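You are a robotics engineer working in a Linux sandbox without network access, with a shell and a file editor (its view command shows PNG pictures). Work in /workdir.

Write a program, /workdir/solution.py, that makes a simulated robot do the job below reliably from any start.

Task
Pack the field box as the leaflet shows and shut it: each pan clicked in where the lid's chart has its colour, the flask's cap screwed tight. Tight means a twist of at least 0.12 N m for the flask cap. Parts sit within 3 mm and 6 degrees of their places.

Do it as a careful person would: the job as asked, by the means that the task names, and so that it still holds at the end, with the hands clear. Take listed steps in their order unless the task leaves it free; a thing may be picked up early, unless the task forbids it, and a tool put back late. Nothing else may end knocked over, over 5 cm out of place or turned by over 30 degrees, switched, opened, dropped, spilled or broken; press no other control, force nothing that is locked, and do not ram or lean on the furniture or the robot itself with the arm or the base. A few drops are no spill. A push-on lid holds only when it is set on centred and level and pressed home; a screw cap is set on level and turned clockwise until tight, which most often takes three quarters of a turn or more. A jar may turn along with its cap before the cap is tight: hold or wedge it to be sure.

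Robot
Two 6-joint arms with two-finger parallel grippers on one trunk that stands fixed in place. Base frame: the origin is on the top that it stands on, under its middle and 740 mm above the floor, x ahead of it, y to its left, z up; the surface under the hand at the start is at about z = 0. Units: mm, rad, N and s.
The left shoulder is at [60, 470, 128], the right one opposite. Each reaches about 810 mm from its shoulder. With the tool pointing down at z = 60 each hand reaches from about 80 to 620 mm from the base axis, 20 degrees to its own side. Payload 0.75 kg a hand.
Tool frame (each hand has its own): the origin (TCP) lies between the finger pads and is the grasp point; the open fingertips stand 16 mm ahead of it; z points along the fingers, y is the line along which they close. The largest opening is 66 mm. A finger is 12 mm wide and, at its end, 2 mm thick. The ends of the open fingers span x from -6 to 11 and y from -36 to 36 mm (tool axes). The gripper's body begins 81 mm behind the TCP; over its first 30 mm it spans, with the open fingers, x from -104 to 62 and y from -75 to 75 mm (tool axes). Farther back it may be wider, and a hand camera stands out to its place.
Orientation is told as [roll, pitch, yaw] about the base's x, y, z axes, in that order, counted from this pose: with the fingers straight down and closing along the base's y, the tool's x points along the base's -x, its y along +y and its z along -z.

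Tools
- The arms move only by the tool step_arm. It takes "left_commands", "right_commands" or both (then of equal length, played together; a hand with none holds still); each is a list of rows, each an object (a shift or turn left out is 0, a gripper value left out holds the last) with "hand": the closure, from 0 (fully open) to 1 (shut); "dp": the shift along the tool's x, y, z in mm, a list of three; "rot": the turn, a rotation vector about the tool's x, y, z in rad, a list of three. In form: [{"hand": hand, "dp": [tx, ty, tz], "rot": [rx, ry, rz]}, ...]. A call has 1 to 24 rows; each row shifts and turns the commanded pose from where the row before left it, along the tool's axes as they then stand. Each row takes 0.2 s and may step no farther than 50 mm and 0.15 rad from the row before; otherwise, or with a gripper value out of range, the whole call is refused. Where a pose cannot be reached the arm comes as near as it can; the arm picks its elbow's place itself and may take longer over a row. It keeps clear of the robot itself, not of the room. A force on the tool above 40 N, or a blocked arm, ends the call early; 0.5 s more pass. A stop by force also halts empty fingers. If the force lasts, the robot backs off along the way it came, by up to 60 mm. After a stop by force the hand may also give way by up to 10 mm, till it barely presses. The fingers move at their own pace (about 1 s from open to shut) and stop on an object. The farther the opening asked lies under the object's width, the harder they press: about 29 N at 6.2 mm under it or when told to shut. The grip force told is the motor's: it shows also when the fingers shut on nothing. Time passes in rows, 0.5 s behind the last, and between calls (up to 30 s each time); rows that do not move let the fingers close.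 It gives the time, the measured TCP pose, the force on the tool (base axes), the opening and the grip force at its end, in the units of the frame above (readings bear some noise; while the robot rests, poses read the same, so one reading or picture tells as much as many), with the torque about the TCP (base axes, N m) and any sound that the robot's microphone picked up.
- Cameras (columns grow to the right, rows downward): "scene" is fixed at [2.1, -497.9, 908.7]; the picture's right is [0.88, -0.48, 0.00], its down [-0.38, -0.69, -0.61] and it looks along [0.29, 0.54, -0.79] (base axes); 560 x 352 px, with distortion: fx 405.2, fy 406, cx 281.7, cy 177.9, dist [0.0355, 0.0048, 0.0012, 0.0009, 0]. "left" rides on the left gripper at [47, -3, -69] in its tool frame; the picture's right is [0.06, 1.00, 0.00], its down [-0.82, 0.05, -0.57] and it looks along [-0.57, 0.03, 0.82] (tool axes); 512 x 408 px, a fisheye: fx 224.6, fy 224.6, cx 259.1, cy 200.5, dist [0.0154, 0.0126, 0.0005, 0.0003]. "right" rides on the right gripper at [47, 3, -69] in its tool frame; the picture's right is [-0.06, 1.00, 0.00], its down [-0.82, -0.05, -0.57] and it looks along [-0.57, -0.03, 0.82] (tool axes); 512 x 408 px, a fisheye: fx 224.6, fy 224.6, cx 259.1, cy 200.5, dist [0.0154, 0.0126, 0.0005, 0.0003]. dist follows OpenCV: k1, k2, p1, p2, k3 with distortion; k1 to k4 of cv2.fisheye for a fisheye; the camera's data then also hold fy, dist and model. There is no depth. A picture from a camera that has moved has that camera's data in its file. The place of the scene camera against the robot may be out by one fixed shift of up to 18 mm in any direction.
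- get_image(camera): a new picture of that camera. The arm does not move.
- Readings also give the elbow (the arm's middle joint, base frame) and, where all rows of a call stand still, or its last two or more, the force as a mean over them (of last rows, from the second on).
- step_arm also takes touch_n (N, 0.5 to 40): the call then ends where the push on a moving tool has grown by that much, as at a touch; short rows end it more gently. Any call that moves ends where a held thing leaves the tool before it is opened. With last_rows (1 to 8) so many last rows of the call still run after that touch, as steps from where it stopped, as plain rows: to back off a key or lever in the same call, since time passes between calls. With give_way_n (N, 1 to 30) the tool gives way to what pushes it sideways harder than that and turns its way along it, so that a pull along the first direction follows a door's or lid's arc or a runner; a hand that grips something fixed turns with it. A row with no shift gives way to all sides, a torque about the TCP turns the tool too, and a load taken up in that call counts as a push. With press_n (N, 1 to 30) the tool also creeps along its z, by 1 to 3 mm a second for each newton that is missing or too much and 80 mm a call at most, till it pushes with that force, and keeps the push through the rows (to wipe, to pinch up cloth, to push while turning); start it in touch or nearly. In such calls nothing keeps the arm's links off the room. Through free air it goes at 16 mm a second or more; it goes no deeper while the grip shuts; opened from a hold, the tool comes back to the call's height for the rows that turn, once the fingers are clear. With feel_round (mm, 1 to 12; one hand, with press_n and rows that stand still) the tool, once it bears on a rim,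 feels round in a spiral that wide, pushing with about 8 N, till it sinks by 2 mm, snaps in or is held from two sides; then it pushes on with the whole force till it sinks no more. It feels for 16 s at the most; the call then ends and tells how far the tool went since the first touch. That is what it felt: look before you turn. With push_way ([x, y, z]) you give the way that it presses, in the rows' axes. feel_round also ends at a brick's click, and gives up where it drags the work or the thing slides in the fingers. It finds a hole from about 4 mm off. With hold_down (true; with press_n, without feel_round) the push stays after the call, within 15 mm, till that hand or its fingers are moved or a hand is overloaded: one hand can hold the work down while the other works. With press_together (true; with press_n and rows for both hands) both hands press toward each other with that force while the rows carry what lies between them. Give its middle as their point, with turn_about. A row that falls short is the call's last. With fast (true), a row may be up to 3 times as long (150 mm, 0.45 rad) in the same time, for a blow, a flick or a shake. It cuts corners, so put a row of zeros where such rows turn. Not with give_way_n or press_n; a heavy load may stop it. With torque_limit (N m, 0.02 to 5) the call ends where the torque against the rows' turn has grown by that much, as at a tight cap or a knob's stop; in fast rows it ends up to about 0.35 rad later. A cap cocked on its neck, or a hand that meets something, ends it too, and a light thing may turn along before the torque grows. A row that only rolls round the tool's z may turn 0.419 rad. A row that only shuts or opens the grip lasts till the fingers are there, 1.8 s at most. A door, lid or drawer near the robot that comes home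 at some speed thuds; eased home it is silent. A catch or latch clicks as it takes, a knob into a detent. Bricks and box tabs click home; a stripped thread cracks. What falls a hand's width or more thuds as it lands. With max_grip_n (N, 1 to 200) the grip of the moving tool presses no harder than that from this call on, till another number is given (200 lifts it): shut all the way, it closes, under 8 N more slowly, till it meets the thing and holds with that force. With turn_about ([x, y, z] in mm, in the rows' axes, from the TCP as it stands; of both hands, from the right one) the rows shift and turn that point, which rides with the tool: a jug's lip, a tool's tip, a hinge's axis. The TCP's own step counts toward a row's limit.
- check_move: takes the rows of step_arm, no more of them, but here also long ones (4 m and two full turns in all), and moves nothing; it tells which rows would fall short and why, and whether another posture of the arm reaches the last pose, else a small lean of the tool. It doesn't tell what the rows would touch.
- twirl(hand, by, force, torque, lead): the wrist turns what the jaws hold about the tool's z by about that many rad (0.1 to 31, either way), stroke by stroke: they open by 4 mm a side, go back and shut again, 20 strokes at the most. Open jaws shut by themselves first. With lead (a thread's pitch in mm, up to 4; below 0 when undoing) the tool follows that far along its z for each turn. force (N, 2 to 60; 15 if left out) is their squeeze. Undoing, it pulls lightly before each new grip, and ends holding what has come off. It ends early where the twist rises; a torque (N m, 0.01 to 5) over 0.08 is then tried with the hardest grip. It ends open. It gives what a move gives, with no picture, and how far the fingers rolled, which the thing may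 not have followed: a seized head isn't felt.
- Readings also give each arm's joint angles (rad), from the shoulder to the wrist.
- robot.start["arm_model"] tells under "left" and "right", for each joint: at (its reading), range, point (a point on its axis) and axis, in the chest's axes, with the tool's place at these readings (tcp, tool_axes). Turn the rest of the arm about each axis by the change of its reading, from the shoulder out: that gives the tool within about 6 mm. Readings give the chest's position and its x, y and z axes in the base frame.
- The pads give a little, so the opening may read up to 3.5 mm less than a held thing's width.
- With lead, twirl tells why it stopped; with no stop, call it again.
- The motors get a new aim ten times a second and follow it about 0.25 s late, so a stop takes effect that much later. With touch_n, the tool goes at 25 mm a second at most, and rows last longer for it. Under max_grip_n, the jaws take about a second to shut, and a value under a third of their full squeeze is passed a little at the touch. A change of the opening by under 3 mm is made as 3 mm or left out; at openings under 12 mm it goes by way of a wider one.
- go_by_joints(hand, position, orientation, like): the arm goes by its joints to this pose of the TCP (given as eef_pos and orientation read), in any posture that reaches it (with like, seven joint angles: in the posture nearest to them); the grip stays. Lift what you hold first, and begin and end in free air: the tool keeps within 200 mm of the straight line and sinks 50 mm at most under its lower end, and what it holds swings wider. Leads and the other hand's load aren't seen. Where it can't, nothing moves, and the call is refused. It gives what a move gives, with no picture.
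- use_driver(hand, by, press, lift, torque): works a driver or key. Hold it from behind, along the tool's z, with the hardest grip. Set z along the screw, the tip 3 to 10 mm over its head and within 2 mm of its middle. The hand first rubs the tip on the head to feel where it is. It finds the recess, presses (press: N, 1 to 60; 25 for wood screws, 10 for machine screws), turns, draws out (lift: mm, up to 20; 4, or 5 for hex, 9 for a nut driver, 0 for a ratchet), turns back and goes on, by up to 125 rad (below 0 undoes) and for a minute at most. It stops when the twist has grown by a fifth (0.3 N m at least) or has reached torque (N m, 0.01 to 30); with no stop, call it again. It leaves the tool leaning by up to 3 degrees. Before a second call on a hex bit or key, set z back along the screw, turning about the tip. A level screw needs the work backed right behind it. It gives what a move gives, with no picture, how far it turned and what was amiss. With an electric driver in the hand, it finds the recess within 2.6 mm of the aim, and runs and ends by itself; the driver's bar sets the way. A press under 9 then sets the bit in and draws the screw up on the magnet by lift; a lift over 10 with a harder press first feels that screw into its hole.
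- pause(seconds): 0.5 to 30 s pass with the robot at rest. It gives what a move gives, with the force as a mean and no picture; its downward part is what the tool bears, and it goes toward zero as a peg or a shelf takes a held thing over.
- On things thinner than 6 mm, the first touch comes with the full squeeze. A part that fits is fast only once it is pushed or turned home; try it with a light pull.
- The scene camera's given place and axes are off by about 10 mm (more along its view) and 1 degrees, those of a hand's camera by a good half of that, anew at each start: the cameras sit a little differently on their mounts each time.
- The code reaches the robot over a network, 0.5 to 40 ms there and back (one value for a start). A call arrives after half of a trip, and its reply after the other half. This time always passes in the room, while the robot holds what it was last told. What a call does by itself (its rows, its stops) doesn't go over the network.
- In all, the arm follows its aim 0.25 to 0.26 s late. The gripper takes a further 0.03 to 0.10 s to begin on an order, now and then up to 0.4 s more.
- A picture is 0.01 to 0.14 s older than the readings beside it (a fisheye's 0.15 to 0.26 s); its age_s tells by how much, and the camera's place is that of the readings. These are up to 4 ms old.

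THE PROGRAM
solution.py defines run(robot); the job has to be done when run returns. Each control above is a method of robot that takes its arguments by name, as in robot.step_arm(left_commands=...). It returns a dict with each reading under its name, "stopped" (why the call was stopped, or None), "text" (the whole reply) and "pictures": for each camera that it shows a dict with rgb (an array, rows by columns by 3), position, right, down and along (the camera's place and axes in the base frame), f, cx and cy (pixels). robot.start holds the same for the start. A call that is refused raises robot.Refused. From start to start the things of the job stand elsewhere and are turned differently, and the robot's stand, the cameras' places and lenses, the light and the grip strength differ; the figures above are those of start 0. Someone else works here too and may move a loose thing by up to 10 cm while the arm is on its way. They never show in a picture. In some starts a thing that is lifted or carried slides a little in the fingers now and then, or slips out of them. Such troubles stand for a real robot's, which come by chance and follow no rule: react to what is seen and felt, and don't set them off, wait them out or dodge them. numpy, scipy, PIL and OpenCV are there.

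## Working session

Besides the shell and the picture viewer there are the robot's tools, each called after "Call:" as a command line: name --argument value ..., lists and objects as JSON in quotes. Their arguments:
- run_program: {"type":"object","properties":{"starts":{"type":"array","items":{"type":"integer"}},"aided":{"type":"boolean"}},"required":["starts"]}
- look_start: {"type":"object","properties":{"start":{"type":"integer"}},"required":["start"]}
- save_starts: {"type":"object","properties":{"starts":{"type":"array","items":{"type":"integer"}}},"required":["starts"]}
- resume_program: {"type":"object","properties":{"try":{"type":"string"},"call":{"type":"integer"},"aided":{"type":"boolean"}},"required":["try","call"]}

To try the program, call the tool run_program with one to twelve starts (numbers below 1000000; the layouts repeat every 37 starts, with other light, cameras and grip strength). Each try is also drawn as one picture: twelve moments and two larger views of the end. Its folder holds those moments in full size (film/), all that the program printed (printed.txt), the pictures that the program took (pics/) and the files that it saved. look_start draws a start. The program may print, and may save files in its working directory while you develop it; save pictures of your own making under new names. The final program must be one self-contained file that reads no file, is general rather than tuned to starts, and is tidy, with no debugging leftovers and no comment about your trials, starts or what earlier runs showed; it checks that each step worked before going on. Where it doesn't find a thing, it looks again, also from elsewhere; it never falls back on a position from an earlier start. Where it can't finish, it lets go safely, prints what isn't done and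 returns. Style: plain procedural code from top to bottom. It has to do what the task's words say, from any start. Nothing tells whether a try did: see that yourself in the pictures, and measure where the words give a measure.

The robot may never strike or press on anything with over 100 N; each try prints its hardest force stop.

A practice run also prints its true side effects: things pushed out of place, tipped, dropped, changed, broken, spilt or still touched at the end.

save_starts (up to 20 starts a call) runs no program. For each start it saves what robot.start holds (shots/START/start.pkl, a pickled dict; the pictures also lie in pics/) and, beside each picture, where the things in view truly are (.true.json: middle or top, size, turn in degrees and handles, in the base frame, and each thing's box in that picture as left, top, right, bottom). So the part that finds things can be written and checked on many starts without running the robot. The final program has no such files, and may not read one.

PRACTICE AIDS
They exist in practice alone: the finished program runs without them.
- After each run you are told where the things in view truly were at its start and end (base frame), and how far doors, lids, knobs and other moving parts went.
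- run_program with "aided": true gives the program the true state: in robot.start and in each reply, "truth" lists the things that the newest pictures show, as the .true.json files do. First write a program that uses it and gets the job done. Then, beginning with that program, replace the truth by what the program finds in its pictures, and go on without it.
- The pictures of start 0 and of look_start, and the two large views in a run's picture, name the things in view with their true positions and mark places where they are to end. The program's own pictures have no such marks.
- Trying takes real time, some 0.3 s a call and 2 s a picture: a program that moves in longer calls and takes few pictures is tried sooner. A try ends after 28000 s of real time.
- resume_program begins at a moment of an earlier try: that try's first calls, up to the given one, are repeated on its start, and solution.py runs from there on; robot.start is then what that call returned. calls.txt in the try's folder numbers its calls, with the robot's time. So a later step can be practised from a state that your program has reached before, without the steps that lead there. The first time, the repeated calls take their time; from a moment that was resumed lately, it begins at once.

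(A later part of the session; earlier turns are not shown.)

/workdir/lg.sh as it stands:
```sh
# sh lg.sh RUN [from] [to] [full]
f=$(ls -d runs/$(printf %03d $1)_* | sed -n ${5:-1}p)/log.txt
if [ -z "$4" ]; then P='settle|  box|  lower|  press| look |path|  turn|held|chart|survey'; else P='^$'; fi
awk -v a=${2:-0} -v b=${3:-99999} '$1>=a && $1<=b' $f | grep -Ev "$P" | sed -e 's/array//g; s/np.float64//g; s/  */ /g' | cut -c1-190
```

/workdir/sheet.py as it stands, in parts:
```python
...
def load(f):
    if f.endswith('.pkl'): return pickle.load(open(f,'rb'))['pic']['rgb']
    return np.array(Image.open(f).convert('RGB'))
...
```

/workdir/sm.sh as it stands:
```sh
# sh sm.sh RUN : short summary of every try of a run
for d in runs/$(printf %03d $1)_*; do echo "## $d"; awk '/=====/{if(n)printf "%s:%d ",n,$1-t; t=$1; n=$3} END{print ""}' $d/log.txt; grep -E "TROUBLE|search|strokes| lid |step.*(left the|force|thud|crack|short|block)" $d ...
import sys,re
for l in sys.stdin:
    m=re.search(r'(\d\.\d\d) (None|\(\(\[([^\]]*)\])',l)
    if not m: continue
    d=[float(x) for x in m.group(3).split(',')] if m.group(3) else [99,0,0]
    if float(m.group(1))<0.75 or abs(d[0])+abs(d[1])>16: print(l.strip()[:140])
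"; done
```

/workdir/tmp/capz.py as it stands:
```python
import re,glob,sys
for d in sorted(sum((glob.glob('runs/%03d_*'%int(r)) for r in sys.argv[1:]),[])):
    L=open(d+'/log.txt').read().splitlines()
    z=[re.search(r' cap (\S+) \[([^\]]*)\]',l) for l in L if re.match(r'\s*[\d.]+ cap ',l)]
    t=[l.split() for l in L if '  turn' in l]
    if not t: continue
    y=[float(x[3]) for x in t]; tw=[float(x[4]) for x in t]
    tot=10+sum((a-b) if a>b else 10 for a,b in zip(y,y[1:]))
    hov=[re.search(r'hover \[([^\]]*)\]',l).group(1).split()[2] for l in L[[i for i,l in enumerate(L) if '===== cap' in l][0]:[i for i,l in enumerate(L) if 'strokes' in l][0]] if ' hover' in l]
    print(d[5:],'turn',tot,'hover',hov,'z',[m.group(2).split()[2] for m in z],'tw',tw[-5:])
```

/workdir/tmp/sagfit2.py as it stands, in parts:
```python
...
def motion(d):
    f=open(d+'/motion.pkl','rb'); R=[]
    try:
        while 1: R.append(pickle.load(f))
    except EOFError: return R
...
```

```bash
cd /workdir; sh sm.sh 46 | head -70; python3 tmp/capz.py 46
```

```text
## runs/046_start12
lemon:67 tangerine:34 vermilion:32 opera:39 mauve:33 azure:31 lagoon:74 leaf:33 earth:36 black:41 flask:51 cap:181 sponge:46 tube:46 brush:41 eraser:44 insert:44 
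 325.9 TROUBLE lagoon pan the lagoon pan did not click in
 558.6 strokes ((5.487387871658734), 'right', (0.17453292519943295)) [520. 510. 500. 490. 480. 470. 460. 450. 440. 430. 420. 410.]
 961.8 lid -0.09 ['heard: click']
## runs/046_start14
lemon:40 tangerine:38 vermilion:27 opera:36 mauve:36 azure:32 lagoon:42 leaf:29 earth:32 black:24 flask:37 cap:182 sponge:35 tube:87 brush:52 eraser:34 insert:45 
 91.7 search cap 0.93 [ 432.84 -210.86 4.05 0. 0. 7.2 ] None
 516.6 strokes ((5.620349799473294), 'right', (0.0)) [200. 190. 180. 170. 160. 150. 140. 130. 120. 110. 100.]
 944.7 lid 0.37 ['heard: click']
## runs/046_start18
lemon:36 tangerine:45 vermilion:39 opera:37 mauve:37 azure:37 lagoon:30 leaf:31 earth:29 black:28 flask:44 cap:185 sponge:45 tube:52 brush:268 eraser:45 insert:54 
 86.0 search earth brown pan 0.99 [438.79 437.25 3.9 0. 0. 2.19] ([434.0, 444.0, 11.0], -87.0, 0, [4.0, 17.0], ([-228.34, -317.78, 11. ]))
 544.7 strokes ((5.401185490387374), 'right', (0.0)) [420. 410. 400. 390. 380. 370. 360. 350. 340. 330. 320. 310.]
1188.3 lid 2.17 ['heard: click']
872.9 seen brush 0.64 (([ 2.13, 1.8 , -0.73]), (0.0)) ([155.0, -114.0, 5.0], 91.0, 39, [-2.0, 13.0], ([171.61, 167.46, 5. ]))
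## runs/046_start5
lemon:73 tangerine:47 vermilion:37 opera:39 mauve:40 azure:37 lagoon:49 leaf:44 earth:48 black:148 flask:136 cap:226 sponge:40 tube:40 brush:35 eraser:47 insert:64 
 491.4 TROUBLE black pan there is no free way for the left arm
 508.1 TROUBLE black pan there is no free way for the left arm
 541.8 TROUBLE black pan there is no free way for the left arm
 719.6 TROUBLE flask the flask does not go into its place
 848.4 strokes ((5.629150824746122), 'left', (0.0)) [230. 220. 210. 200. 190. 180. 170. 160. 150. 140. 130.]
1263.4 lid 1.31 ['heard: click']
046_start12 turn 540.0 hover ['11.29', '1.86'] z ['0.95', '0.86', '0.58', '0.67', '0.67', '0.58', '1.49'] tw [0.12, 0.18, 0.17, 0.21, 0.22]
046_start14 turn 540.0 hover ['11.27', '3.49'] z ['2.27', '1.09', '1.14', '0.87', '0.79', '1.03', '0.9', '1.96'] tw [0.04, 0.06, 0.13, 0.17, 0.24]
046_start18 turn 540.0 hover ['15.21', '1.95'] z ['0.56', '1.22', '1.28', '1.32', '1.16', '1.34', '1.12'] tw [0.0, 0.04, 0.1, 0.16, 0.24]
046_start5 turn 540.0 hover ['9.32', '3.35'] z ['1.95', '1.22', '1.16', '1.45', '1.27', '1.3', '1.39', '1.75'] tw [0.06, 0.05, 0.19, 0.18, 0.28]
```

View /workdir/runs/046_start5/film.png

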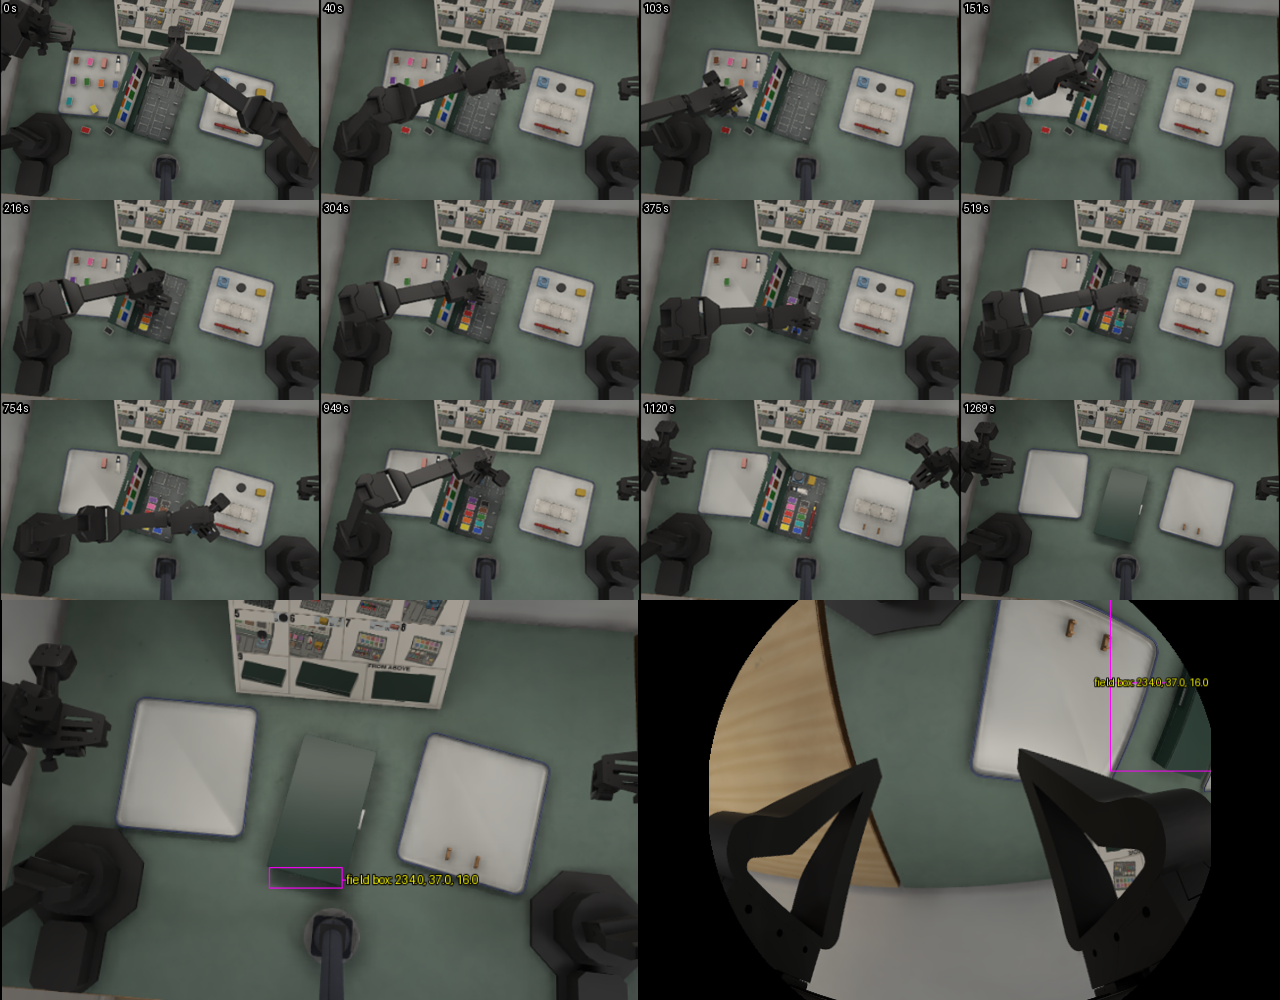

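```bash
cd /workdir && sh lg.sh 46 478 730 "" 4 | head -70; grep -E "path" runs/046_start5/log.txt | awk '$1>478 && $1<560' | cut -c1-120
```

```text
 481.8 step ['heard: snap'] None
 486.4 after earth brown pan 1.00 [-0.06 0.03 -0.34 -0.34 -0.1 -0.2 ] ([214.0, 29.0, 12.0], 169.0, 0, [5.0, 18.0], ([-19.47, -9.9 , 12. ]))
 486.4 ===== black pan
 486.4 plan black pan 5.80 5.80 ('left', 6) [ 0. 3.29 6.17 2.03 -2.03 0.36] None
 491.4 TROUBLE black pan there is no free way for the left arm
 502.7 plan black pan 7.30 7.30 ('left', 6) [ 0. 3.29 6.17 2.03 -2.03 0.36] None
 508.1 TROUBLE black pan there is no free way for the left arm
 519.7 plan black pan 7.59 7.59 ('left', 43) [-0. -2.8 10.51 1.85 1.85 -0.62] None
 535.9 seen black pan 0.97 (([-3.2 , -4.12, -0.61]), (0.0)) None
 540.0 closed 30.90 33.00
 541.8 TROUBLE black pan there is no free way for the left arm
 584.4 plan black pan 5.46 5.46 ('left', 25) [-0. -3.03 9.75 1.93 1.93 -0.52] None
 590.0 seen black pan 0.76 (([-0.34, -0.42, -1.15]), (0.0)) None
 594.3 closed 30.90 32.70
 609.5 hover [-0.12 0.37 8.48 0.94 0.57 0.45] [-0.01 -4.7 7.48] None
 621.6 hover [ 0.28 0.1 1.13 0.17 -0.36 0.45] [-0.02 -4.4 7.41] None
 630.7 step ['heard: snap'] None
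 634.9 after black pan 1.00 [ 0.1 -0.21 -0.77 1.26 -0.19 0.84] None
 634.9 ===== flask
 634.9 plan flask 4.18 4.18 ('right', 9) [-3.45 0. 7.59 3.13 -0. 0.27] None
 650.0 seen flask 0.98 (([ 1.65, 1.64, -1.4 ]), (0.0)) ([349.0, -197.0, 18.0], -101.0, 0, [4.0, 31.0], ([ 155.79, -204.02, 18. ]))
 654.8 closed 40.70 32.60
 663.6 hover [-0.76 -0.82 11.09 0.3 2.12 -1.08] [-3.28 -0.2 5.01] ([347.0, 55.0, 29.0], -101.0, 1, [16.0, 43.0], ([105.74, 42.97, 29. ]))
 671.8 hover [ 1.27 -0.53 6.82 -0.71 0.42 0.66] [-3.21 -0.01 4.99] ([346.0, 56.0, 25.0], -100.0, 1, [11.0, 39.0], ([104.57, 43.76, 25. ]))
 673.0 hover [ 5.94 -2.09 16.97 -1.07 -0.84 0.63] [-3.39 0.06 4.97] ([348.0, 60.0, 35.0], -100.0, 2, [21.0, 50.0], ([105.77, 48.07, 35. ]))
 678.5 hover [ 3.21 -0.52 11.3 0.01 -0.02 0.12] [-3.21 0.04 4.85] ([347.0, 58.0, 30.0], -101.0, 2, [16.0, 44.0], ([105.17, 45.91, 30. ]))
 679.7 hover [ 1.98 -0.51 10.01 0.44 0.09 0.16] [-3.15 -0.08 5.02] ([346.0, 58.0, 29.0], -101.0, 2, [14.0, 43.0], ([104.19, 45.72, 29. ]))
 685.2 hover [ 2.56 -0.66 6.59 -0.34 0.31 0.3 ] [-3.12 0.04 4.88] ([347.0, 57.0, 25.0], -101.0, 2, [11.0, 39.0], ([105.36, 44.93, 25. ]))
 686.4 hover [ 5.72 -0.89 13.75 -0.49 -0.56 0.19] [-3.34 0.04 4.78] ([348.0, 59.0, 32.0], -101.0, 2, [18.0, 47.0], ([105.96, 47.08, 32. ]))
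 693.1 hover [-0.42 -0.57 3.86 0.13 0.65 0.19] [-3.21 0.04 4.88] ([346.0, 55.0, 23.0], -101.0, 1, [8.0, 37.0], ([104.76, 42.78, 23. ]))
 694.4 hover [ 0.76 -0.84 11.94 0.04 0.29 0.05] [-3.24 0.05 4.88] ([347.0, 56.0, 31.0], -101.0, 2, [17.0, 45.0], ([105.55, 43.95, 31. ]))
 702.1 hover [ 3.53 -1.29 10.44 -0.11 0.43 -0.14] [-3.18 0.1 4.81] ([347.0, 58.0, 29.0], -101.0, 2, [15.0, 43.0], ([105.17, 45.91, 29. ]))
 703.4 hover [ 6.15 -2.4 15.66 -0.21 -0.1 -0.09] [-3.28 0.06 4.91] ([348.0, 60.0, 34.0], -101.0, 2, [20.0, 48.0], ([105.77, 48.07, 34. ]))
 712.9 hover [-1.03 0.3 3.44 0.03 0.52 0.07] [-3.12 0.15 4.76] ([345.0, 54.0, 22.0], -101.0, 2, [8.0, 36.0], ([103.97, 41.6 , 22. ]))
 714.1 hover [ 1.53 -0.59 11.58 0.18 -0.23 -0.09] [-3.22 0.07 4.92] ([347.0, 56.0, 30.0], -101.0, 2, [16.0, 45.0], ([105.55, 43.95, 30. ]))
 718.4 hover [ 0.42 -0.72 6.26 0.08 0.42 -0.16] [-3.26 0.12 4.97] ([346.0, 56.0, 25.0], -101.0, 1, [11.0, 39.0], ([104.57, 43.76, 25. ]))
 719.6 TROUBLE flask the flask does not go into its place
 491.4 path 27 -14.92 [20. 20.]
 508.1 path 27 -14.92 [20. 20.]
 525.5 path 56 -10.09 [20. 20.]
 541.8 path 37 -12.04 [20. 20.]
 541.8 path 37 -23.24 [20. 20.]
 541.8 path 37 -23.24 [20. 20.]
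 541.8 path 28 -23.72 [20. 20.]
 541.8 path 37 -22.76 [20. 20.]
 541.8 path 37 -21.85 [20. 20.]
 541.8 path 54 -34.95 [20. 20.]
 541.8 path 78 -12.94 [20. 20.]
 541.8 path 8 -18.59 [20. 20.]
 541.8 path 37 -19.50 [20. 20.]
 541.8 path 54 -34.95 [20. 20.]
 541.8 path 37 -12.04 [20. 20.]
 541.8 path 37 -13.68 [20. 20.]
 541.8 path 11 -16.04 [20. 20.]
 541.8 path 37 -17.76 [20. 20.]
 541.8 path 65 -27.61 [20. 20.]
 541.8 path 78 -17.10 [20. 20.]
 541.8 path 11 -16.32 [20. 20.]
 541.8 path 37 -12.04 [20. 20.]
 541.8 path 37 -12.04 [20. 20.]
 541.8 path 54 -19.92 [20. 20.]
 541.8 path 11 -15.35 [20. 20.]
 541.8 path 37 -15.65 [20. 20.]
 541.8 path 54 -19.92 [20. 20.]
 541.8 path 11 -15.35 [20. 20.]
 541.8 path 37 -15.28 [20. 20.]
 541.8 path 14 -18.33 [20. 20.]
 541.8 path 11 -17.62 [20. 20.]
 541.8 path 54 -19.92 [20. 20.]
 541.8 path 68 2.56 [20. 20.]
 541.8 path 68 2.56 [20. 20.]
```

```bash
cd /workdir && sh lg.sh 46 800 1100 "" 3 | head -60; echo; sh lg.sh 46 295 370 full 1 | grep -v "  box" | head -70
```

```text
 805.0 closed 9.10 32.90
 832.4 plan brush 17.39 17.39 ('left', 29) [-53.29 0. 4.07 -3.09 0. 0.55] None
 872.9 seen brush 0.64 (([ 2.13, 1.8 , -0.73]), (0.0)) ([155.0, -114.0, 5.0], 91.0, 39, [-2.0, 13.0], ([171.61, 167.46, 5. ]))
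 872.9 plan brush 18.17 inf ('right', 15) [-53.45 0. 1.59 3.13 -0. 0.27] [ 120. -120. 0.]
 916.5 seen brush 0.93 (([-0.94, -1.69, -0.64]), (0.0)) ([155.0, -114.0, 5.0], 91.0, 39, [-2.0, 13.0], ([171.61, 167.46, 5. ]))
 921.3 closed 9.50 32.80
 935.5 plan brush 10.17 10.27 ('right', 28) [-46.71 0. 4.07 0. 2.79 0. ] [120. 210. 0.]
 966.8 seen brush 0.92 (([ 1.24, 0.73, -0.87]), (0.0)) ([123.0, -116.0, 5.0], 135.0, 39, [-2.0, 13.0], ([203.14, 161.66, 5. ]))
 973.0 closed 9.50 32.80
1002.2 plan brush 0.21 0.21 ('left', 1) [-3.5 0. 1.5 3.14 -0. 0. ] None
1014.9 seen brush 0.96 (([-1.8 , -2.04, -0.76]), (0.0)) ([116.0, 213.0, 6.0], 91.0, 27, [-2.0, 13.0], ([ 130.34, -159.26, 6. ]))
1018.5 closed 9.50 33.30
1027.6 hover [-0.35 0.23 8.99 0.29 0.48 0.03] [-3.39 0.07 2.47] ([311.0, 152.0, 26.0], -165.0, 28, [18.0, 34.0], ([-44.11, -52.9 , 26. ]))
1032.0 hover [-0.85 0.23 0.61 -0.23 0.24 -0.15] [-3.42 0.07 2.4 ] ([311.0, 152.0, 17.0], -166.0, 27, [10.0, 25.0], ([-44.11, -52.9 , 17. ]))
1035.9 after brush 0.99 [-0.92 -0.22 -1.88 0.09 -0.07 -0.13] ([311.0, 152.0, 16.0], -166.0, 33, [8.0, 23.0], ([-44.11, -52.9 , 16. ]))
1035.9 ===== eraser
1035.9 plan eraser 0.16 0.16 ('left', 1) [-0. -3.5 7. 2.22 2.22 0. ] None
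1042.2 seen eraser 0.97 (([ 1.4 , 0.61, -0.87]), (0.0)) ([434.0, 332.0, 12.0], 0.0, 0, [4.0, 20.0], ([-207. , -197.8, 12. ]))
1047.7 closed 38.00 14.30
1056.4 hover [-0.37 -0.3 9.23 1.37 0.45 0.13] [-0.25 -3.62 7.33] ([185.0, 122.0, 24.0], 15.0, 2, [15.0, 32.0], ([ 85.41, -54.27, 24. ]))
1071.3 hover [-0.52 0.35 -0.03 -0.23 -0.46 0.53] [ 0.04 -3.41 7.53] ([185.0, 123.0, 14.0], 15.0, 2, [6.0, 23.0], ([ 85.16, -55.24, 14. ]))
1081.5 after eraser 0.96 [-0.11 0.3 0.44 1.27 -0.66 0.08] ([185.0, 122.0, 13.0], 15.0, 0, [5.0, 21.0], ([ 85.41, -54.27, 13. ]))
1081.5 ===== insert
1081.5 plan insert 3.67 3.67 ('right', 27) [-25.29 0. 3.17 3.09 -0. 0.55] None
1093.9 seen insert 1.00 (([-1.07, -1.82, -1.67]), (0.0)) ([319.0, -188.0, 10.0], -97.0, 0, [4.0, 15.0], ([ 30.38, 278.94, 10. ]))
1097.8 closed 51.70 32.40

 295.4 path 0 9.46 [20. 20.]
 297.0 look 40 left [262.72 257.41 80.49]
 297.0 box 179 184 [ 0.5 0.03 -0.6 0.19 1.29 0.78] None
 297.0 path 0 10.08 [20. 20.]
 299.1 look 41 left [244.62 99.32 61.22]
 299.1 held 1.00 [ 0.01 -0.05 0.99 0.78 -0.04 -0.07]
 299.1 box 204 215 [-0.36 0.01 0.09 0.27 -0.06 0.33] None
 300.4 settle [ 0.86 0.59 2.8 -0.09 -0.28 -0.14] [2.21 5.67 1.97] [2.1 6.6 7.27]
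 300.4 look 42 left [246.27 101.76 18.58]
 300.4 held 1.00 [ 0. 0.01 0.01 0.01 -0.02 -0.02]
 300.4 box 171 172 [-0.51 -0.12 -0.59 0.56 -0.02 0.41] None
 300.4 hover [-0.74 -0.23 10.26 0.08 0.19 -0.19] [-0.01 3.29 3.65] ([247.0, 102.0, 22.0], -94.0, 0, [16.0, 29.0], ([-74.47, -10.22, 22. ]))
 300.4 settle [ 0.73 0.19 5.26 -0.09 -0.18 -0.19] [2.21 5.67 1.97] [2.1 6.6 7.27]
 301.5 settle [ 1.09 -0.75 0.36 -0.1 -0.17 -0.16] [2.21 6.26 1.97] [2.1 6.97 7.27]
 302.5 settle [ 0.85 -0.6 0.28 0.02 -0.13 0.08] [2.21 6.26 1.97] [2.1 6.97 7.27]
 303.4 settle [-1.09 1.2 0.41 0.46 0.4 0.08] [2.21 6.26 1.97] [2.1 6.97 7.27]
 304.3 settle [-0.74 1.18 0.53 0.46 0.29 0.01] [2.21 6.26 1.97] [2.1 6.97 7.27]
 305.2 settle [ 0.09 -0.81 0.64 -0.08 0.05 -0.01] [2.21 6.26 1.97] [2.1 6.97 7.27]
 306.2 settle [ 0.62 -0.05 0.09 0.15 0.04 -0.11] [2.21 6.26 1.97] [2.1 6.97 7.27]
 307.3 lower [ 0.26 -0.41 -0.52 0.32 0.14 0. ] [-1.14 2.7 4.12]
 308.6 press [ 0.04 -0. -0.12 -0.06 0.06 0.24] [-1.81 4.79 11.57]
 309.9 press [-0.04 -0.12 -0.17 -0.17 0.18 0.42] [-2.28 4.65 18.93]
 311.2 press [ 0.03 -0.15 -0.3 -0.29 0.19 0.53] [-1.68 4.46 26.2 ]
 312.2 look 43 left [245.87 101.01 9.16]
 312.2 held 1.00 [-0.01 -0.01 -0.01 -0.01 0.08 -0.01]
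 312.2 box 150 150 [-0.62 -0.37 0.26 0.51 0.18 -0.12] None
 312.2 hover [ 0.04 0.83 0.22 -0.06 -0.09 0.77] [-0. 3.3 3.66] ([247.0, 101.0, 13.0], -93.0, 0, [6.0, 20.0], ([-72.47, -10.08, 13. ]))
 315.2 settle [-0.05 1.21 -3.19 0.73 0.31 0.12] [2.21 6.26 1.97] [2.1 6.97 7.27]
 316.2 settle [ 0.11 0.9 -3.12 0.62 0.37 0.24] [2.21 3.02 1.97] [2.1 9. 7.27]
 317.1 settle [ 0.11 0.9 -3.02 0.62 0.37 0.18] [ 2.21 -0. 1.97] [ 2.1 10.88 7.27]
 318.2 lower [ 0.59 0.79 3.83 0.48 0.68 -0.01] [-1.76 4.5 7.98]
 319.5 press [ 0.26 -0.12 -0.53 -0.12 0.01 0.11] [-2.02 5.77 16.79]
 320.9 press [ 0.15 -0.65 -2.34 -0.18 0.02 0.09] [-1.78 5.37 19.8 ]
 322.2 press [ 0.08 -1.01 -3.66 -0.3 -0.08 -0.06] [-2.01 5.33 23.59]
 325.9 TROUBLE lagoon pan the lagoon pan did not click in
 327.4 plan lagoon pan 0.00 0.00 ('left', 0) [ 0. 3.5 6. 2.22 -2.22 -0. ] None
 328.1 path 0 20.64 [20. 20.]
 329.5 look 44 left [244.9 101. 57.35]
 329.5 seen lagoon pan 0.99 (([-0.19, -0.38, -0.42]), (0.0)) ([247.0, 101.0, 13.0], -96.0, 0, [6.0, 20.0], ([-72.47, -10.08, 13. ]))
 329.5 settle [-0.41 0.24 34.78 -0.07 0.02 2.75] [ 3.24 -1.79 -1.26] [ 2.1 12.18 7.83]
 330.8 settle [ 0.66 0.33 0.76 0.12 0.06 -0.13] [ 3.24 -1.86 0.02] [ 2.1 12.14 8.63]
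 330.8 settle [ 0.66 0.33 12.76 0.12 0.06 -0.13] [ 3.24 -1.86 0.02] [ 2.1 12.14 8.63]
 331.7 settle [ 0.85 -0.29 0.38 -0.13 -0.21 -0.12] [ 3.24 -1.43 -0.08] [ 2.1 12.41 8.57]
 332.8 closed 30.90 27.90
 334.7 path 0 15.87 [20. 20.]
 334.7 look 45 left [245.52 101.62 57.17]
 334.7 box 211 222 [-0.39 0.07 0.65 0.52 0.07 -0.06] None
 334.7 path 0 15.87 [20. 20.]
 336.1 look 46 left [245.7 100.86 58.55]
 336.1 held 1.00 [ 0.01 0.62 0.63 0.66 -0.12 0.03]
 336.1 box 205 215 [-0.01 -0.03 0.21 0.33 0.22 0.02] None
 337.4 settle [ 1.69 0.73 3.17 -0.04 -0.19 0.22] [ 2. -1.9 -0.58] [ 2.87 11.61 8.3 ]
 338.3 settle [-0.78 -0.08 -1.1 0.08 0.63 0.19] [ 2. -3.34 -0.58] [ 2.87 10.71 8.3 ]
 338.3 look 47 left [244.98 101.78 16.26]
 338.3 held 1.00 [ 0.01 0.04 -0.09 -0.12 -0.1 0.09]
 338.3 box 136 138 [-0.2 -0.18 0.33 0.15 0.19 -0.12] None
 338.3 hover [ 0.92 0.44 5.72 -0.16 -0.69 0.34] [0. 2.89 5.31] ([246.0, 102.0, 19.0], -93.0, 1, [12.0, 26.0], ([-73.4 , -11.15, 19. ]))
 338.3 settle [-0.94 -0.38 0.72 0.2 0.68 0.34] [ 2. -3.34 -0.58] [ 2.87 10.71 8.3 ]
 339.4 settle [-0.26 -1.42 0.4 -0.1 0.43 -0.08] [ 2. -3.34 -0.58] [ 2.87 10.71 8.3 ]
 340.4 settle [ 0.98 0.78 0.62 0.47 0.27 -0.05] [ 2. -3.34 -0.58] [ 2.87 10.71 8.3 ]
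 341.3 settle [ 0.44 0.8 0.7 0.48 0.38 -0.05] [ 2. -3.34 -0.58] [ 2.87 10.71 8.3 ]
 342.2 settle [-1.21 -0.05 0.63 0.28 0.69 -0.18] [ 2. -3.34 -0.58] [ 2.87 10.71 8.3 ]
 343.2 settle [0.29 0.03 0.67 0.3 0.39 0.23] [ 2. -3.34 -0.58] [ 2.87 10.71 8.3 ]
 344.3 lower [ 0.56 -1.15 2.06 0.17 0.35 0.21] [-0.19 -0.23 1.37]
 345.4 lower [-0.2 -0.43 -0.7 0.48 0.57 -0.09] [-0.77 0.87 0.65]
 346.8 press [-0.15 0.02 -0.31 0.01 0.12 -0.12] [ 0.29 -1.18 5.7 ]
 348.1 press [ 0.06 0.15 -0.89 0.13 0.11 -0.11] [-0.86 0.86 12.83]
 349.4 press [ 0.08 0.09 -0.96 0.23 0.09 0.12] [-0.14 -0.26 17.96]
 350.7 step ['heard: snap'] None
 350.7 press [ 0.28 -0.2 -1.95 0.29 0.09 0. ] [ 0.3 -0.92 21.62]
```

```bash
cd /workdir && sh lg.sh 46 660 722 full 4 | grep -v -E "  box| box |held|look" | head -90; sh lg.sh 46 720 800 "" 4
```

```text
 661.8 settle [ 5.13 -3.25 13.7 -0.26 0.15 -0.5 ] [ -0.77 19.27 -11.03] [ 2.1 10.15 9.23]
 662.7 settle [ 1.86 -0.8 0.58 -0.25 0.05 -0.33] [ 0.28 17.47 -6.62] [ 2.76 9.02 11.98]
 663.6 settle [ 1.02 -0.63 0.32 -0.39 -0.04 -0.19] [ 0.85 17.47 -6.62] [ 3.11 9.02 11.98]
 663.6 hover [-0.76 -0.82 11.09 0.3 2.12 -1.08] [-3.28 -0.2 5.01] ([347.0, 55.0, 29.0], -101.0, 1, [16.0, 43.0], ([105.74, 42.97, 29. ]))
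 663.6 settle [ 0.66 -0.91 2.59 -2.02 0.73 -1.07] [ 0.85 17.47 -6.62] [ 3.11 9.02 11.98]
 664.9 settle [-0.68 -0.68 -4.94 -0.4 0.26 -0.3 ] [ 0.85 14.2 -6.76] [ 3.11 11.07 11.89]
 665.8 settle [-0.52 -0.98 -4.7 -0.47 0.06 0. ] [ 0.85 11.42 -6.76] [ 3.11 12.81 11.89]
 666.7 settle [ 0.02 -0.61 -3.48 -0.33 -0.09 0.04] [ 0.85 8.94 -6.76] [ 3.11 14.36 11.89]
 667.7 settle [-0.52 -0.64 -3.02 -0.35 0.08 0. ] [ 0.85 6.64 -6.76] [ 3.11 15.8 11.89]
 668.6 settle [-0.23 0.44 0.08 -0.2 -0.02 0.02] [ 0.85 5.11 -3.63] [ 3.11 16.75 11.89]
 669.7 lower [ 1.28 2.09 7.04 0.3 -0.41 0.08] [0.6 0.73 1.16]
 670.8 lower [ 0.69 1.68 5.93 0.06 -0.25 -0.09] [-1.71 -2.71 3.86]
 671.8 hover [ 1.27 -0.53 6.82 -0.71 0.42 0.66] [-3.21 -0.01 4.99] ([346.0, 56.0, 25.0], -100.0, 1, [11.0, 39.0], ([104.57, 43.76, 25. ]))
 673.0 hover [ 5.94 -2.09 16.97 -1.07 -0.84 0.63] [-3.39 0.06 4.97] ([348.0, 60.0, 35.0], -100.0, 2, [21.0, 50.0], ([105.77, 48.07, 35. ]))
 673.0 settle [ 3.25 5.39 8.47 0.6 -1.22 0.63] [ 0.85 5.11 -3.63] [ 3.11 16.75 11.89]
 674.2 settle [-0.24 0.05 1.31 0.38 -0.35 0.14] [ 0.46 8.92 -9.44] [ 3.35 14.37 8.26]
 675.3 lower [ 0.86 0.56 6.83 0.39 -0.36 -0.13] [-2.29 -4.17 0.54]
 676.5 lower [ 0.38 1.51 5.61 0.48 -0.36 0.29] [-1.45 -3.29 2.71]
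 677.6 lower [ 0.46 1.97 5.66 0.43 -0.14 0.02] [-4.21 -6.73 4.65]
 678.5 hover [ 3.21 -0.52 11.3 0.01 -0.02 0.12] [-3.21 0.04 4.85] ([347.0, 58.0, 30.0], -101.0, 2, [16.0, 44.0], ([105.17, 45.91, 30. ]))
 679.7 hover [ 1.98 -0.51 10.01 0.44 0.09 0.16] [-3.15 -0.08 5.02] ([346.0, 58.0, 29.0], -101.0, 2, [14.0, 43.0], ([104.19, 45.72, 29. ]))
 679.7 settle [0.91 1.83 1.51 0. 0.45 0.16] [ 0.46 8.92 -9.44] [ 3.35 14.37 8.26]
 681.0 settle [-0.06 -0.12 0.01 0.05 0.11 0.18] [ 0.46 9. -9.61] [ 3.35 14.32 8.15]
 682.1 lower [ 0.74 0.65 5.22 -0.03 0.17 -0.1 ] [-2.77 -4.05 0.48]
 683.2 lower [ 1.1 1.78 5.11 0.25 0.11 -0.07] [-2.46 -4. 2.89]
 684.3 lower [ 1.25 1.64 5.21 -0.07 0.14 0.26] [-3.66 -6.3 4.59]
 685.2 hover [ 2.56 -0.66 6.59 -0.34 0.31 0.3 ] [-3.12 0.04 4.88] ([347.0, 57.0, 25.0], -101.0, 2, [11.0, 39.0], ([105.36, 44.93, 25. ]))
 686.4 hover [ 5.72 -0.89 13.75 -0.49 -0.56 0.19] [-3.34 0.04 4.78] ([348.0, 59.0, 32.0], -101.0, 2, [18.0, 47.0], ([105.96, 47.08, 32. ]))
 686.4 settle [ 2.03 5.43 5.24 0.45 -0.59 0.19] [ 0.46 9. -9.61] [ 3.35 14.32 8.15]
 687.7 settle [ 0.36 0.11 0.54 0.19 0.01 -0.06] [ 0.92 9.75 -10.49] [ 3.07 13.85 7.61]
 688.8 lower [ 0.57 0.97 7.75 0.29 -0.07 -0. ] [-3.1 -4.37 0.25]
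 690.0 lower [-0.23 0.31 2.31 -0.27 0.3 0.02] [-3.84 -5.58 0.03]
 691.1 lower [-0.14 0.41 2.11 -0.27 0.3 0.02] [-3.25 -5.06 2.01]
 692.2 lower [ 0.07 0.76 2.03 -0.17 0.22 0.02] [-2.88 -4.11 3.67]
 693.1 hover [-0.42 -0.57 3.86 0.13 0.65 0.19] [-3.21 0.04 4.88] ([346.0, 55.0, 23.0], -101.0, 1, [8.0, 37.0], ([104.76, 42.78, 23. ]))
 694.4 hover [ 0.76 -0.84 11.94 0.04 0.29 0.05] [-3.24 0.05 4.88] ([347.0, 56.0, 31.0], -101.0, 2, [17.0, 45.0], ([105.55, 43.95, 31. ]))
 694.4 settle [ 0.98 0.57 3.44 -0.27 0.1 0.05] [ 0.92 9.75 -10.49] [ 3.07 13.85 7.61]
 695.5 settle [ 0.42 0.47 1.84 -0.25 0.15 -0.02] [ 0.92 12.09 -12.79] [ 3.07 15.31 7.61]
 696.7 lower [ 1.02 0.97 6.01 -0.25 0.22 0.13] [-1.6 -2.58 0.59]
 697.8 lower [ 0.51 1.03 5.11 -0.33 0.3 0.03] [-4.23 -7.03 2.85]
 698.9 lower [ 0.54 2.07 4.88 0.12 -0.09 0.05] [3.76 6.18 1.97]
 700.0 lower [ 0.49 1.11 4.79 -0.25 -0.06 0.22] [-3.43 -5.5 5.14]
 701.2 lower [ 0.44 1.42 5.02 -0.38 0.3 -0.05] [-4.06 -6.01 8.69]
 702.1 hover [ 3.53 -1.29 10.44 -0.11 0.43 -0.14] [-3.18 0.1 4.81] ([347.0, 58.0, 29.0], -101.0, 2, [15.0, 43.0], ([105.17, 45.91, 29. ]))
 703.4 hover [ 6.15 -2.4 15.66 -0.21 -0.1 -0.09] [-3.28 0.06 4.91] ([348.0, 60.0, 34.0], -101.0, 2, [20.0, 48.0], ([105.77, 48.07, 34. ]))
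 703.4 settle [ 3.62 5.53 7.16 0.06 -0.23 -0.09] [ 0.92 12.09 -12.79] [ 3.07 15.31 7.61]
 704.7 settle [ 1.82 0.26 -0.07 0.05 0. 0.04] [ 2.04 10.22 -9.45] [ 2.54 16.47 9.7 ]
 705.6 settle [ 0.3 -0.8 0.63 -0.21 0.46 0.08] [ 2.04 10.22 -9.45] [ 2.54 16.47 9.7 ]
 706.5 settle [ 1.25 1.92 3.5 0.04 -0.3 0.15] [ 2.11 10.22 -5.89] [ 2.58 16.47 9.7 ]
 707.5 settle [ 0.48 0.15 0.5 -0.75 0.14 -0.49] [ 2.11 9.08 -2.96] [ 2.58 15.76 9.7 ]
 708.6 lower [ 0.12 -0.11 3.03 -0.13 0.16 -0.06] [ 5.37 8.68 -0.98]
 709.7 lower [ 0.17 0.04 2.33 -0.02 0.14 -0.04] [-1.02 -2.43 3.01]
 710.9 lower [ 0.27 0.24 2.13 -0.02 0.14 -0.04] [-4.12 -7.02 6.02]
 712.0 lower [ 0.25 0.49 2.13 0.1 0.11 -0.02] [-2.97 -5.37 6.68]
 712.9 hover [-1.03 0.3 3.44 0.03 0.52 0.07] [-3.12 0.15 4.76] ([345.0, 54.0, 22.0], -101.0, 2, [8.0, 36.0], ([103.97, 41.6 , 22. ]))
 714.1 hover [ 1.53 -0.59 11.58 0.18 -0.23 -0.09] [-3.22 0.07 4.92] ([347.0, 56.0, 30.0], -101.0, 2, [16.0, 45.0], ([105.55, 43.95, 30. ]))
 714.1 settle [ 0.91 1.38 3.08 0.26 0.13 -0.09] [ 2.11 9.08 -2.96] [ 2.58 15.76 9.7 ]
 715.4 settle [-0.51 0.9 -0.26 -0.1 0.41 0.22] [ 2.11 8.58 -2.96] [ 2.58 15.44 9.7 ]
 716.4 settle [-0.41 0.08 0.38 -0.42 0.36 0.27] [ 2.11 8.58 -1.45] [ 2.58 15.44 9.7 ]
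 717.5 lower [ 0.95 0.96 5.34 -0.28 0.19 -0.35] [-2.93 -4.92 3.31]
 718.4 hover [ 0.42 -0.72 6.26 0.08 0.42 -0.16] [-3.26 0.12 4.97] ([346.0, 56.0, 25.0], -101.0, 1, [11.0, 39.0], ([104.57, 43.76, 25. ]))
 719.6 TROUBLE flask the flask does not go into its place
 732.2 plan flask 4.18 4.18 ('left', 3) [-3.5 0. 7.5 3.14 -0. 0. ] None
 745.5 seen flask 0.98 (([ 1.89, -2.17, 0.07]), (0.0)) ([121.0, -89.0, 14.0], -44.0, 0, [0.0, 27.0], ([ -88.63, -141.51, 14. ]))
 751.9 closed 40.70 33.00
 761.7 hover [ 0.04 -0.68 12.66 -0.29 0.31 -0.16] [-5.19 0.13 9.77] ([346.0, 55.0, 33.0], -101.0, 1, [19.0, 46.0], ([104.76, 42.78, 33. ]))
 766.1 hover [ 0.17 -0.55 1.15 0.73 0.15 0.03] [-5.11 0.14 9.43] ([346.0, 55.0, 20.0], -101.0, 1, [7.0, 34.0], ([104.76, 42.78, 20. ]))
 771.3 after flask 0.98 [-0.37 -0.37 -0.75 -0.55 1.72 -0.59] ([346.0, 55.0, 19.0], -101.0, 0, [5.0, 32.0], ([104.76, 42.78, 19. ]))
 771.3 ===== cap
 771.3 plan cap 0.60 0.60 ('right', 15) [-3.45 0. 3.59 3.13 -0. 0.27] None
```

```bash
cd /workdir && cat > tmp/mo.py <<'E'
import sys,pickle,numpy as np
np.set_printoptions(precision=1,suppress=True,linewidth=200)
f=open(sys.argv[1]+'/motion.pkl','rb'); a,b=map(float,sys.argv[2:4])
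while True:
    try: r=pickle.load(f)
    except EOFError: break
    if a<=r['t1']<=b:
        print('%.1f %-22s'%(r['t1'],'/'.join(w for w in r['who'] if w not in('move_through','move_to'))[:22]),'aim-q',((r['aims'][-1]-r['q1'])*1e3)[:3],'went',((r['q1']-r['q0'])*1e3)[:3],'sag',r['sag'][:3]*1e3,'play',r['play'][:3]*1e3,'F',r['force'],'q',(r['q1'][1:3]*57.3))
E
python3 tmp/mo.py runs/046_start5 660 704
```

```text
660.3 travel/bring/put_in/mo aim-q [ -2.6  17.8 -22.4] went [ 217.1  392.7 -642.1] sag [  2.2  15.3 -10.4] play [ 4.1 11.2  7.3] F [-4.1 -6.4 -0.9] q [45.2 46.6]
661.8 bring/put_in/move_part aim-q [ 1.4 11.9  0.9] went [-22.3  26.7  79.6] sag [ -4.9  21.  -14.1] play [ 4.1 11.2  7.3] F [0.7 1.1 1.3] q [46.8 51.2]
662.7 nudge/settle/bring     aim-q [4.  8.8 9.2] went [ 7.7 11.7 22.4] sag [ -0.8  19.3 -11. ] play [ 2.1 10.1  9.2] F [0.9 0.5 2.4] q [47.4 52.4]
663.6 nudge/settle/bring/put aim-q [ 4.5  0.9 -6.5] went [ 2.3  0.4 -0.1] sag [ 0.3 17.5 -6.6] play [ 2.8  9.  12. ] F [-0.9 -1.   0. ] q [47.4 52.4]
664.9 nudge/settle/set_down  aim-q [ -3.  -15.6   5. ] went [ -1.5 -21.4  70.1] sag [ 0.9 17.5 -6.6] play [ 3.1  9.  12. ] F [5.4 9.3 0.5] q [46.2 56.4]
665.8 nudge/settle/set_down/ aim-q [  0.3 -19.7  -8.6] went [ 0.5 -1.5  1.8] sag [ 0.9 14.2 -6.8] play [ 3.1 11.1 11.9] F [-0.1  1.4 -2.8] q [46.1 56.6]
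666.7 nudge/settle/set_down/ aim-q [  1.  -23.5  -6.2] went [-0.2 -1.7 -0.6] sag [ 0.9 11.4 -6.8] play [ 3.1 12.8 11.9] F [ 1.   1.2 -2.9] q [46.  56.5]
667.7 nudge/settle/set_down/ aim-q [  0.9 -27.1  -5.3] went [-0.1 -0.1 -1.4] sag [ 0.9  8.9 -6.8] play [ 3.1 14.4 11.9] F [ 1.6  1.8 -2.6] q [46.  56.4]
668.6 nudge/settle/set_down/ aim-q [  0.2 -28.9   1.1] went [ 0.6 -1.2 -7.8] sag [ 0.9  6.6 -6.8] play [ 3.1 15.8 11.9] F [-0.1  2.1 -2.2] q [46. 56.]
669.7 nudge/lower/set_down/p aim-q [ 1.2 14.2 -6.5] went [-0.4  0.3  2.9] sag [ 0.9  5.1 -3.6] play [ 3.1 16.8 11.9] F [0.6 0.7 1.2] q [46.  56.2]
670.8 nudge/lower/set_down/p aim-q [ 0.2 16.4 -2.9] went [ 0.7  2.6 -1.9] sag [ 0.9  8.4 -4.8] play [ 3.1 18.7 11.9] F [-1.7 -2.7  3.9] q [46.1 56. ]
671.8 relax/set_down/put_in/ aim-q [ 0.7 -9.7 -4.6] went [ 0.1 -1.1  0.9] sag [ 0.9  5.1 -3.6] play [ 3.1 16.8 11.9] F [-0.7 -1.2 -1. ] q [46.1 56.1]
673.0 set_down/put_in/move_p aim-q [  0.9 -30.1   8.7] went [ -0.1  -1.1 -30. ] sag [ 0.9  5.1 -3.6] play [ 3.1 16.8 11.9] F [ 0.   0.9 -3. ] q [46.  54.4]
674.2 nudge/settle/set_down  aim-q [ -3.2 -18.   -6.3] went [ -3.1 -12.1  45.9] sag [ 0.9  5.1 -3.6] play [ 3.1 16.8 11.9] F [ 4.7  8.6 -0.8] q [45.3 57. ]
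675.3 nudge/lower/set_down/p aim-q [ 1.3 10.5 -5.5] went [-0.9  5.7 -3.9] sag [ 0.5  8.9 -9.4] play [ 3.4 14.4  8.3] F [-2.3 -4.2  0.5] q [45.6 56.8]
676.5 nudge/lower/set_down/p aim-q [-0.3 14.7 -6.5] went [ 0.7  3.1 -1.4] sag [ 0.5 10.2 -7.9] play [ 3.4 15.1  8.3] F [-1.4 -3.3  2.7] q [45.8 56.7]
677.6 nudge/lower/set_down/p aim-q [ 0.9 16.9  0.1] went [-0.5  4.1 -8. ] sag [ 0.5 12.3 -7.9] play [ 3.4 16.5  8.3] F [-4.2 -6.7  4.7] q [46.  56.2]
678.5 relax/set_down/put_in/ aim-q [ 1.1 -7.4  7.6] went [ -0.6   0.4 -17. ] sag [ 0.5  8.9 -9.4] play [ 3.4 14.4  8.3] F [-2.2 -2.8 -1.2] q [46.1 55.3]
679.7 set_down/put_in/move_p aim-q [ 0.3  4.6 -3.8] went [0.2 0.2 3.9] sag [ 0.5  8.9 -9.4] play [ 3.4 14.4  8.3] F [-2.7 -3.7 -0.5] q [46.1 55.5]
681.0 nudge/settle/set_down  aim-q [  4.9 -21.1  -1.6] went [  1.5 -11.8  27.6] sag [ 0.5  8.9 -9.4] play [ 3.4 14.4  8.3] F [ 5.5  8.9 -1.2] q [45.4 57.1]
682.1 nudge/lower/set_down/p aim-q [ 0.7  7.9 -1.6] went [-0.3  8.3 -8. ] sag [ 0.5  9.  -9.6] play [ 3.4 14.3  8.2] F [-2.8 -4.   0.5] q [45.9 56.6]
683.2 nudge/lower/set_down/p aim-q [ 0.6 15.1 -5.8] went [-0.2  1.  -0.6] sag [ 0.5  9.2 -6.4] play [ 3.4 14.4  8.2] F [-2.5 -4.   2.9] q [45.9 56.6]
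684.3 nudge/lower/set_down/p aim-q [ 0.3 15.7  3.8] went [  0.1   4.8 -10.2] sag [ 0.5 12.2 -6.4] play [ 3.4 16.3  8.2] F [-3.7 -6.3  4.6] q [46.2 56. ]
685.2 relax/set_down/put_in/ aim-q [  0.6  -6.2 -10.3] went [-0.2 -0.8  0.7] sag [ 0.5  9.  -9.6] play [ 3.4 14.3  8.2] F [-2.2 -1.7 -1.6] q [46.2 56. ]
686.4 set_down/put_in/move_p aim-q [ -0.2 -24.8   0.3] went [  0.6  -0.4 -24.2] sag [ 0.5  9.  -9.6] play [ 3.4 14.3  8.2] F [ 0.4  1.  -3.2] q [46.1 54.7]
687.7 nudge/settle/set_down  aim-q [ -1.8 -19.3  -3.6] went [ -4.6 -11.6  36.8] sag [ 0.5  9.  -9.6] play [ 3.4 14.3  8.2] F [ 3.1  6.6 -1.7] q [45.5 56.8]
688.8 nudge/lower/set_down/p aim-q [ 0.4 14.2 -7.8] went [ 0.5  2.1 -2.7] sag [  0.9   9.7 -10.5] play [ 3.1 13.9  7.6] F [-3.1 -4.4  0.2] q [45.6 56.6]
690.0 nudge/lower/set_down/p aim-q [ 0.5  8.3 -3.9] went [ 0.4 12.  -5.5] sag [ 0.9 12.4 -9.4] play [ 3.1 15.5  7.6] F [-3.8 -5.6  0. ] q [46.3 56.3]
691.1 nudge/lower/set_down/p aim-q [ 1.  13.8 -6.3] went [-0.1  0.8 -0.9] sag [ 0.9 11.  -7.2] play [ 3.1 14.6  7.6] F [-3.2 -5.1  2. ] q [46.3 56.2]
692.2 nudge/lower/set_down/p aim-q [ 0.8 17.2 -8.1] went [ 0.1 -0.1  0.9] sag [ 0.9 12.7 -7.2] play [ 3.1 15.7  7.6] F [-2.9 -4.1  3.7] q [46.3 56.3]
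693.1 relax/set_down/put_in/ aim-q [-0.1 -5.5 -9.6] went [ 1.  -0.8 -0.9] sag [  0.9   9.7 -10.5] play [ 3.1 13.9  7.6] F [-3.6 -4.5 -2.2] q [46.3 56.2]
694.4 set_down/put_in/move_p aim-q [  0.6 -23.7  -5.3] went [  0.4  -2.9 -23.1] sag [  0.9   9.7 -10.5] play [ 3.1 13.9  7.6] F [ 2.   2.2 -3.5] q [46.1 54.9]
695.5 nudge/settle/set_down/ aim-q [  0.4  13.4 -16.3] went [ 0.5 -0.1  5.8] sag [  0.9   9.7 -10.5] play [ 3.1 13.9  7.6] F [1.3 2.5 0.9] q [46.1 55.3]
696.7 nudge/lower/set_down/p aim-q [  2.   12.5 -10.3] went [-1.1  7.3 -2.5] sag [  0.9  12.1 -12.8] play [ 3.1 15.3  7.6] F [-1.6 -2.6  0.6] q [46.5 55.1]
697.8 nudge/lower/set_down/p aim-q [  0.1  18.6 -11.5] went [ 0.9  1.7 -0.3] sag [  0.9  12.6 -11.8] play [ 3.1 15.6  7.6] F [-4.2 -7.   2.9] q [46.6 55.1]
698.9 nudge/lower/set_down   aim-q [  1.2 -20.   15.4] went [ 1.6 -5.3 12.1] sag [  0.9  15.2 -11.8] play [ 3.1 17.3  7.6] F [3.8 6.2 2. ] q [46.3 55.8]
700.0 nudge/lower/set_down/p aim-q [ 0.9 22.1  0.2] went [ 0.   1.8 -4.1] sag [ 0.9 14.4 -4. ] play [ 3.1 17.7 12.5] F [-3.4 -5.5  5.1] q [46.4 55.5]
701.2 nudge/lower/set_down/p aim-q [-2.4 22.2  9.4] went [ -0.9   5.6 -11.7] sag [ 0.9 16.9 -2.3] play [ 3.1 18.7 12.5] F [-4.1 -6.   8.7] q [46.7 54.9]
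702.1 relax/set_down/put_in/ aim-q [ 1.  -2.8 -3.6] went [-0.1 -1.2 -9.2] sag [  0.9  12.1 -12.8] play [ 3.1 15.3  7.6] F [-3.1 -4.  -1.2] q [46.7 54.3]
703.4 set_down/put_in/move_p aim-q [ 1.6 -3.9  2. ] went [ -0.7  -1.  -15.6] sag [  0.9  12.1 -12.8] play [ 3.1 15.3  7.6] F [-2.9 -4.9 -0.9] q [46.6 53.5]
```

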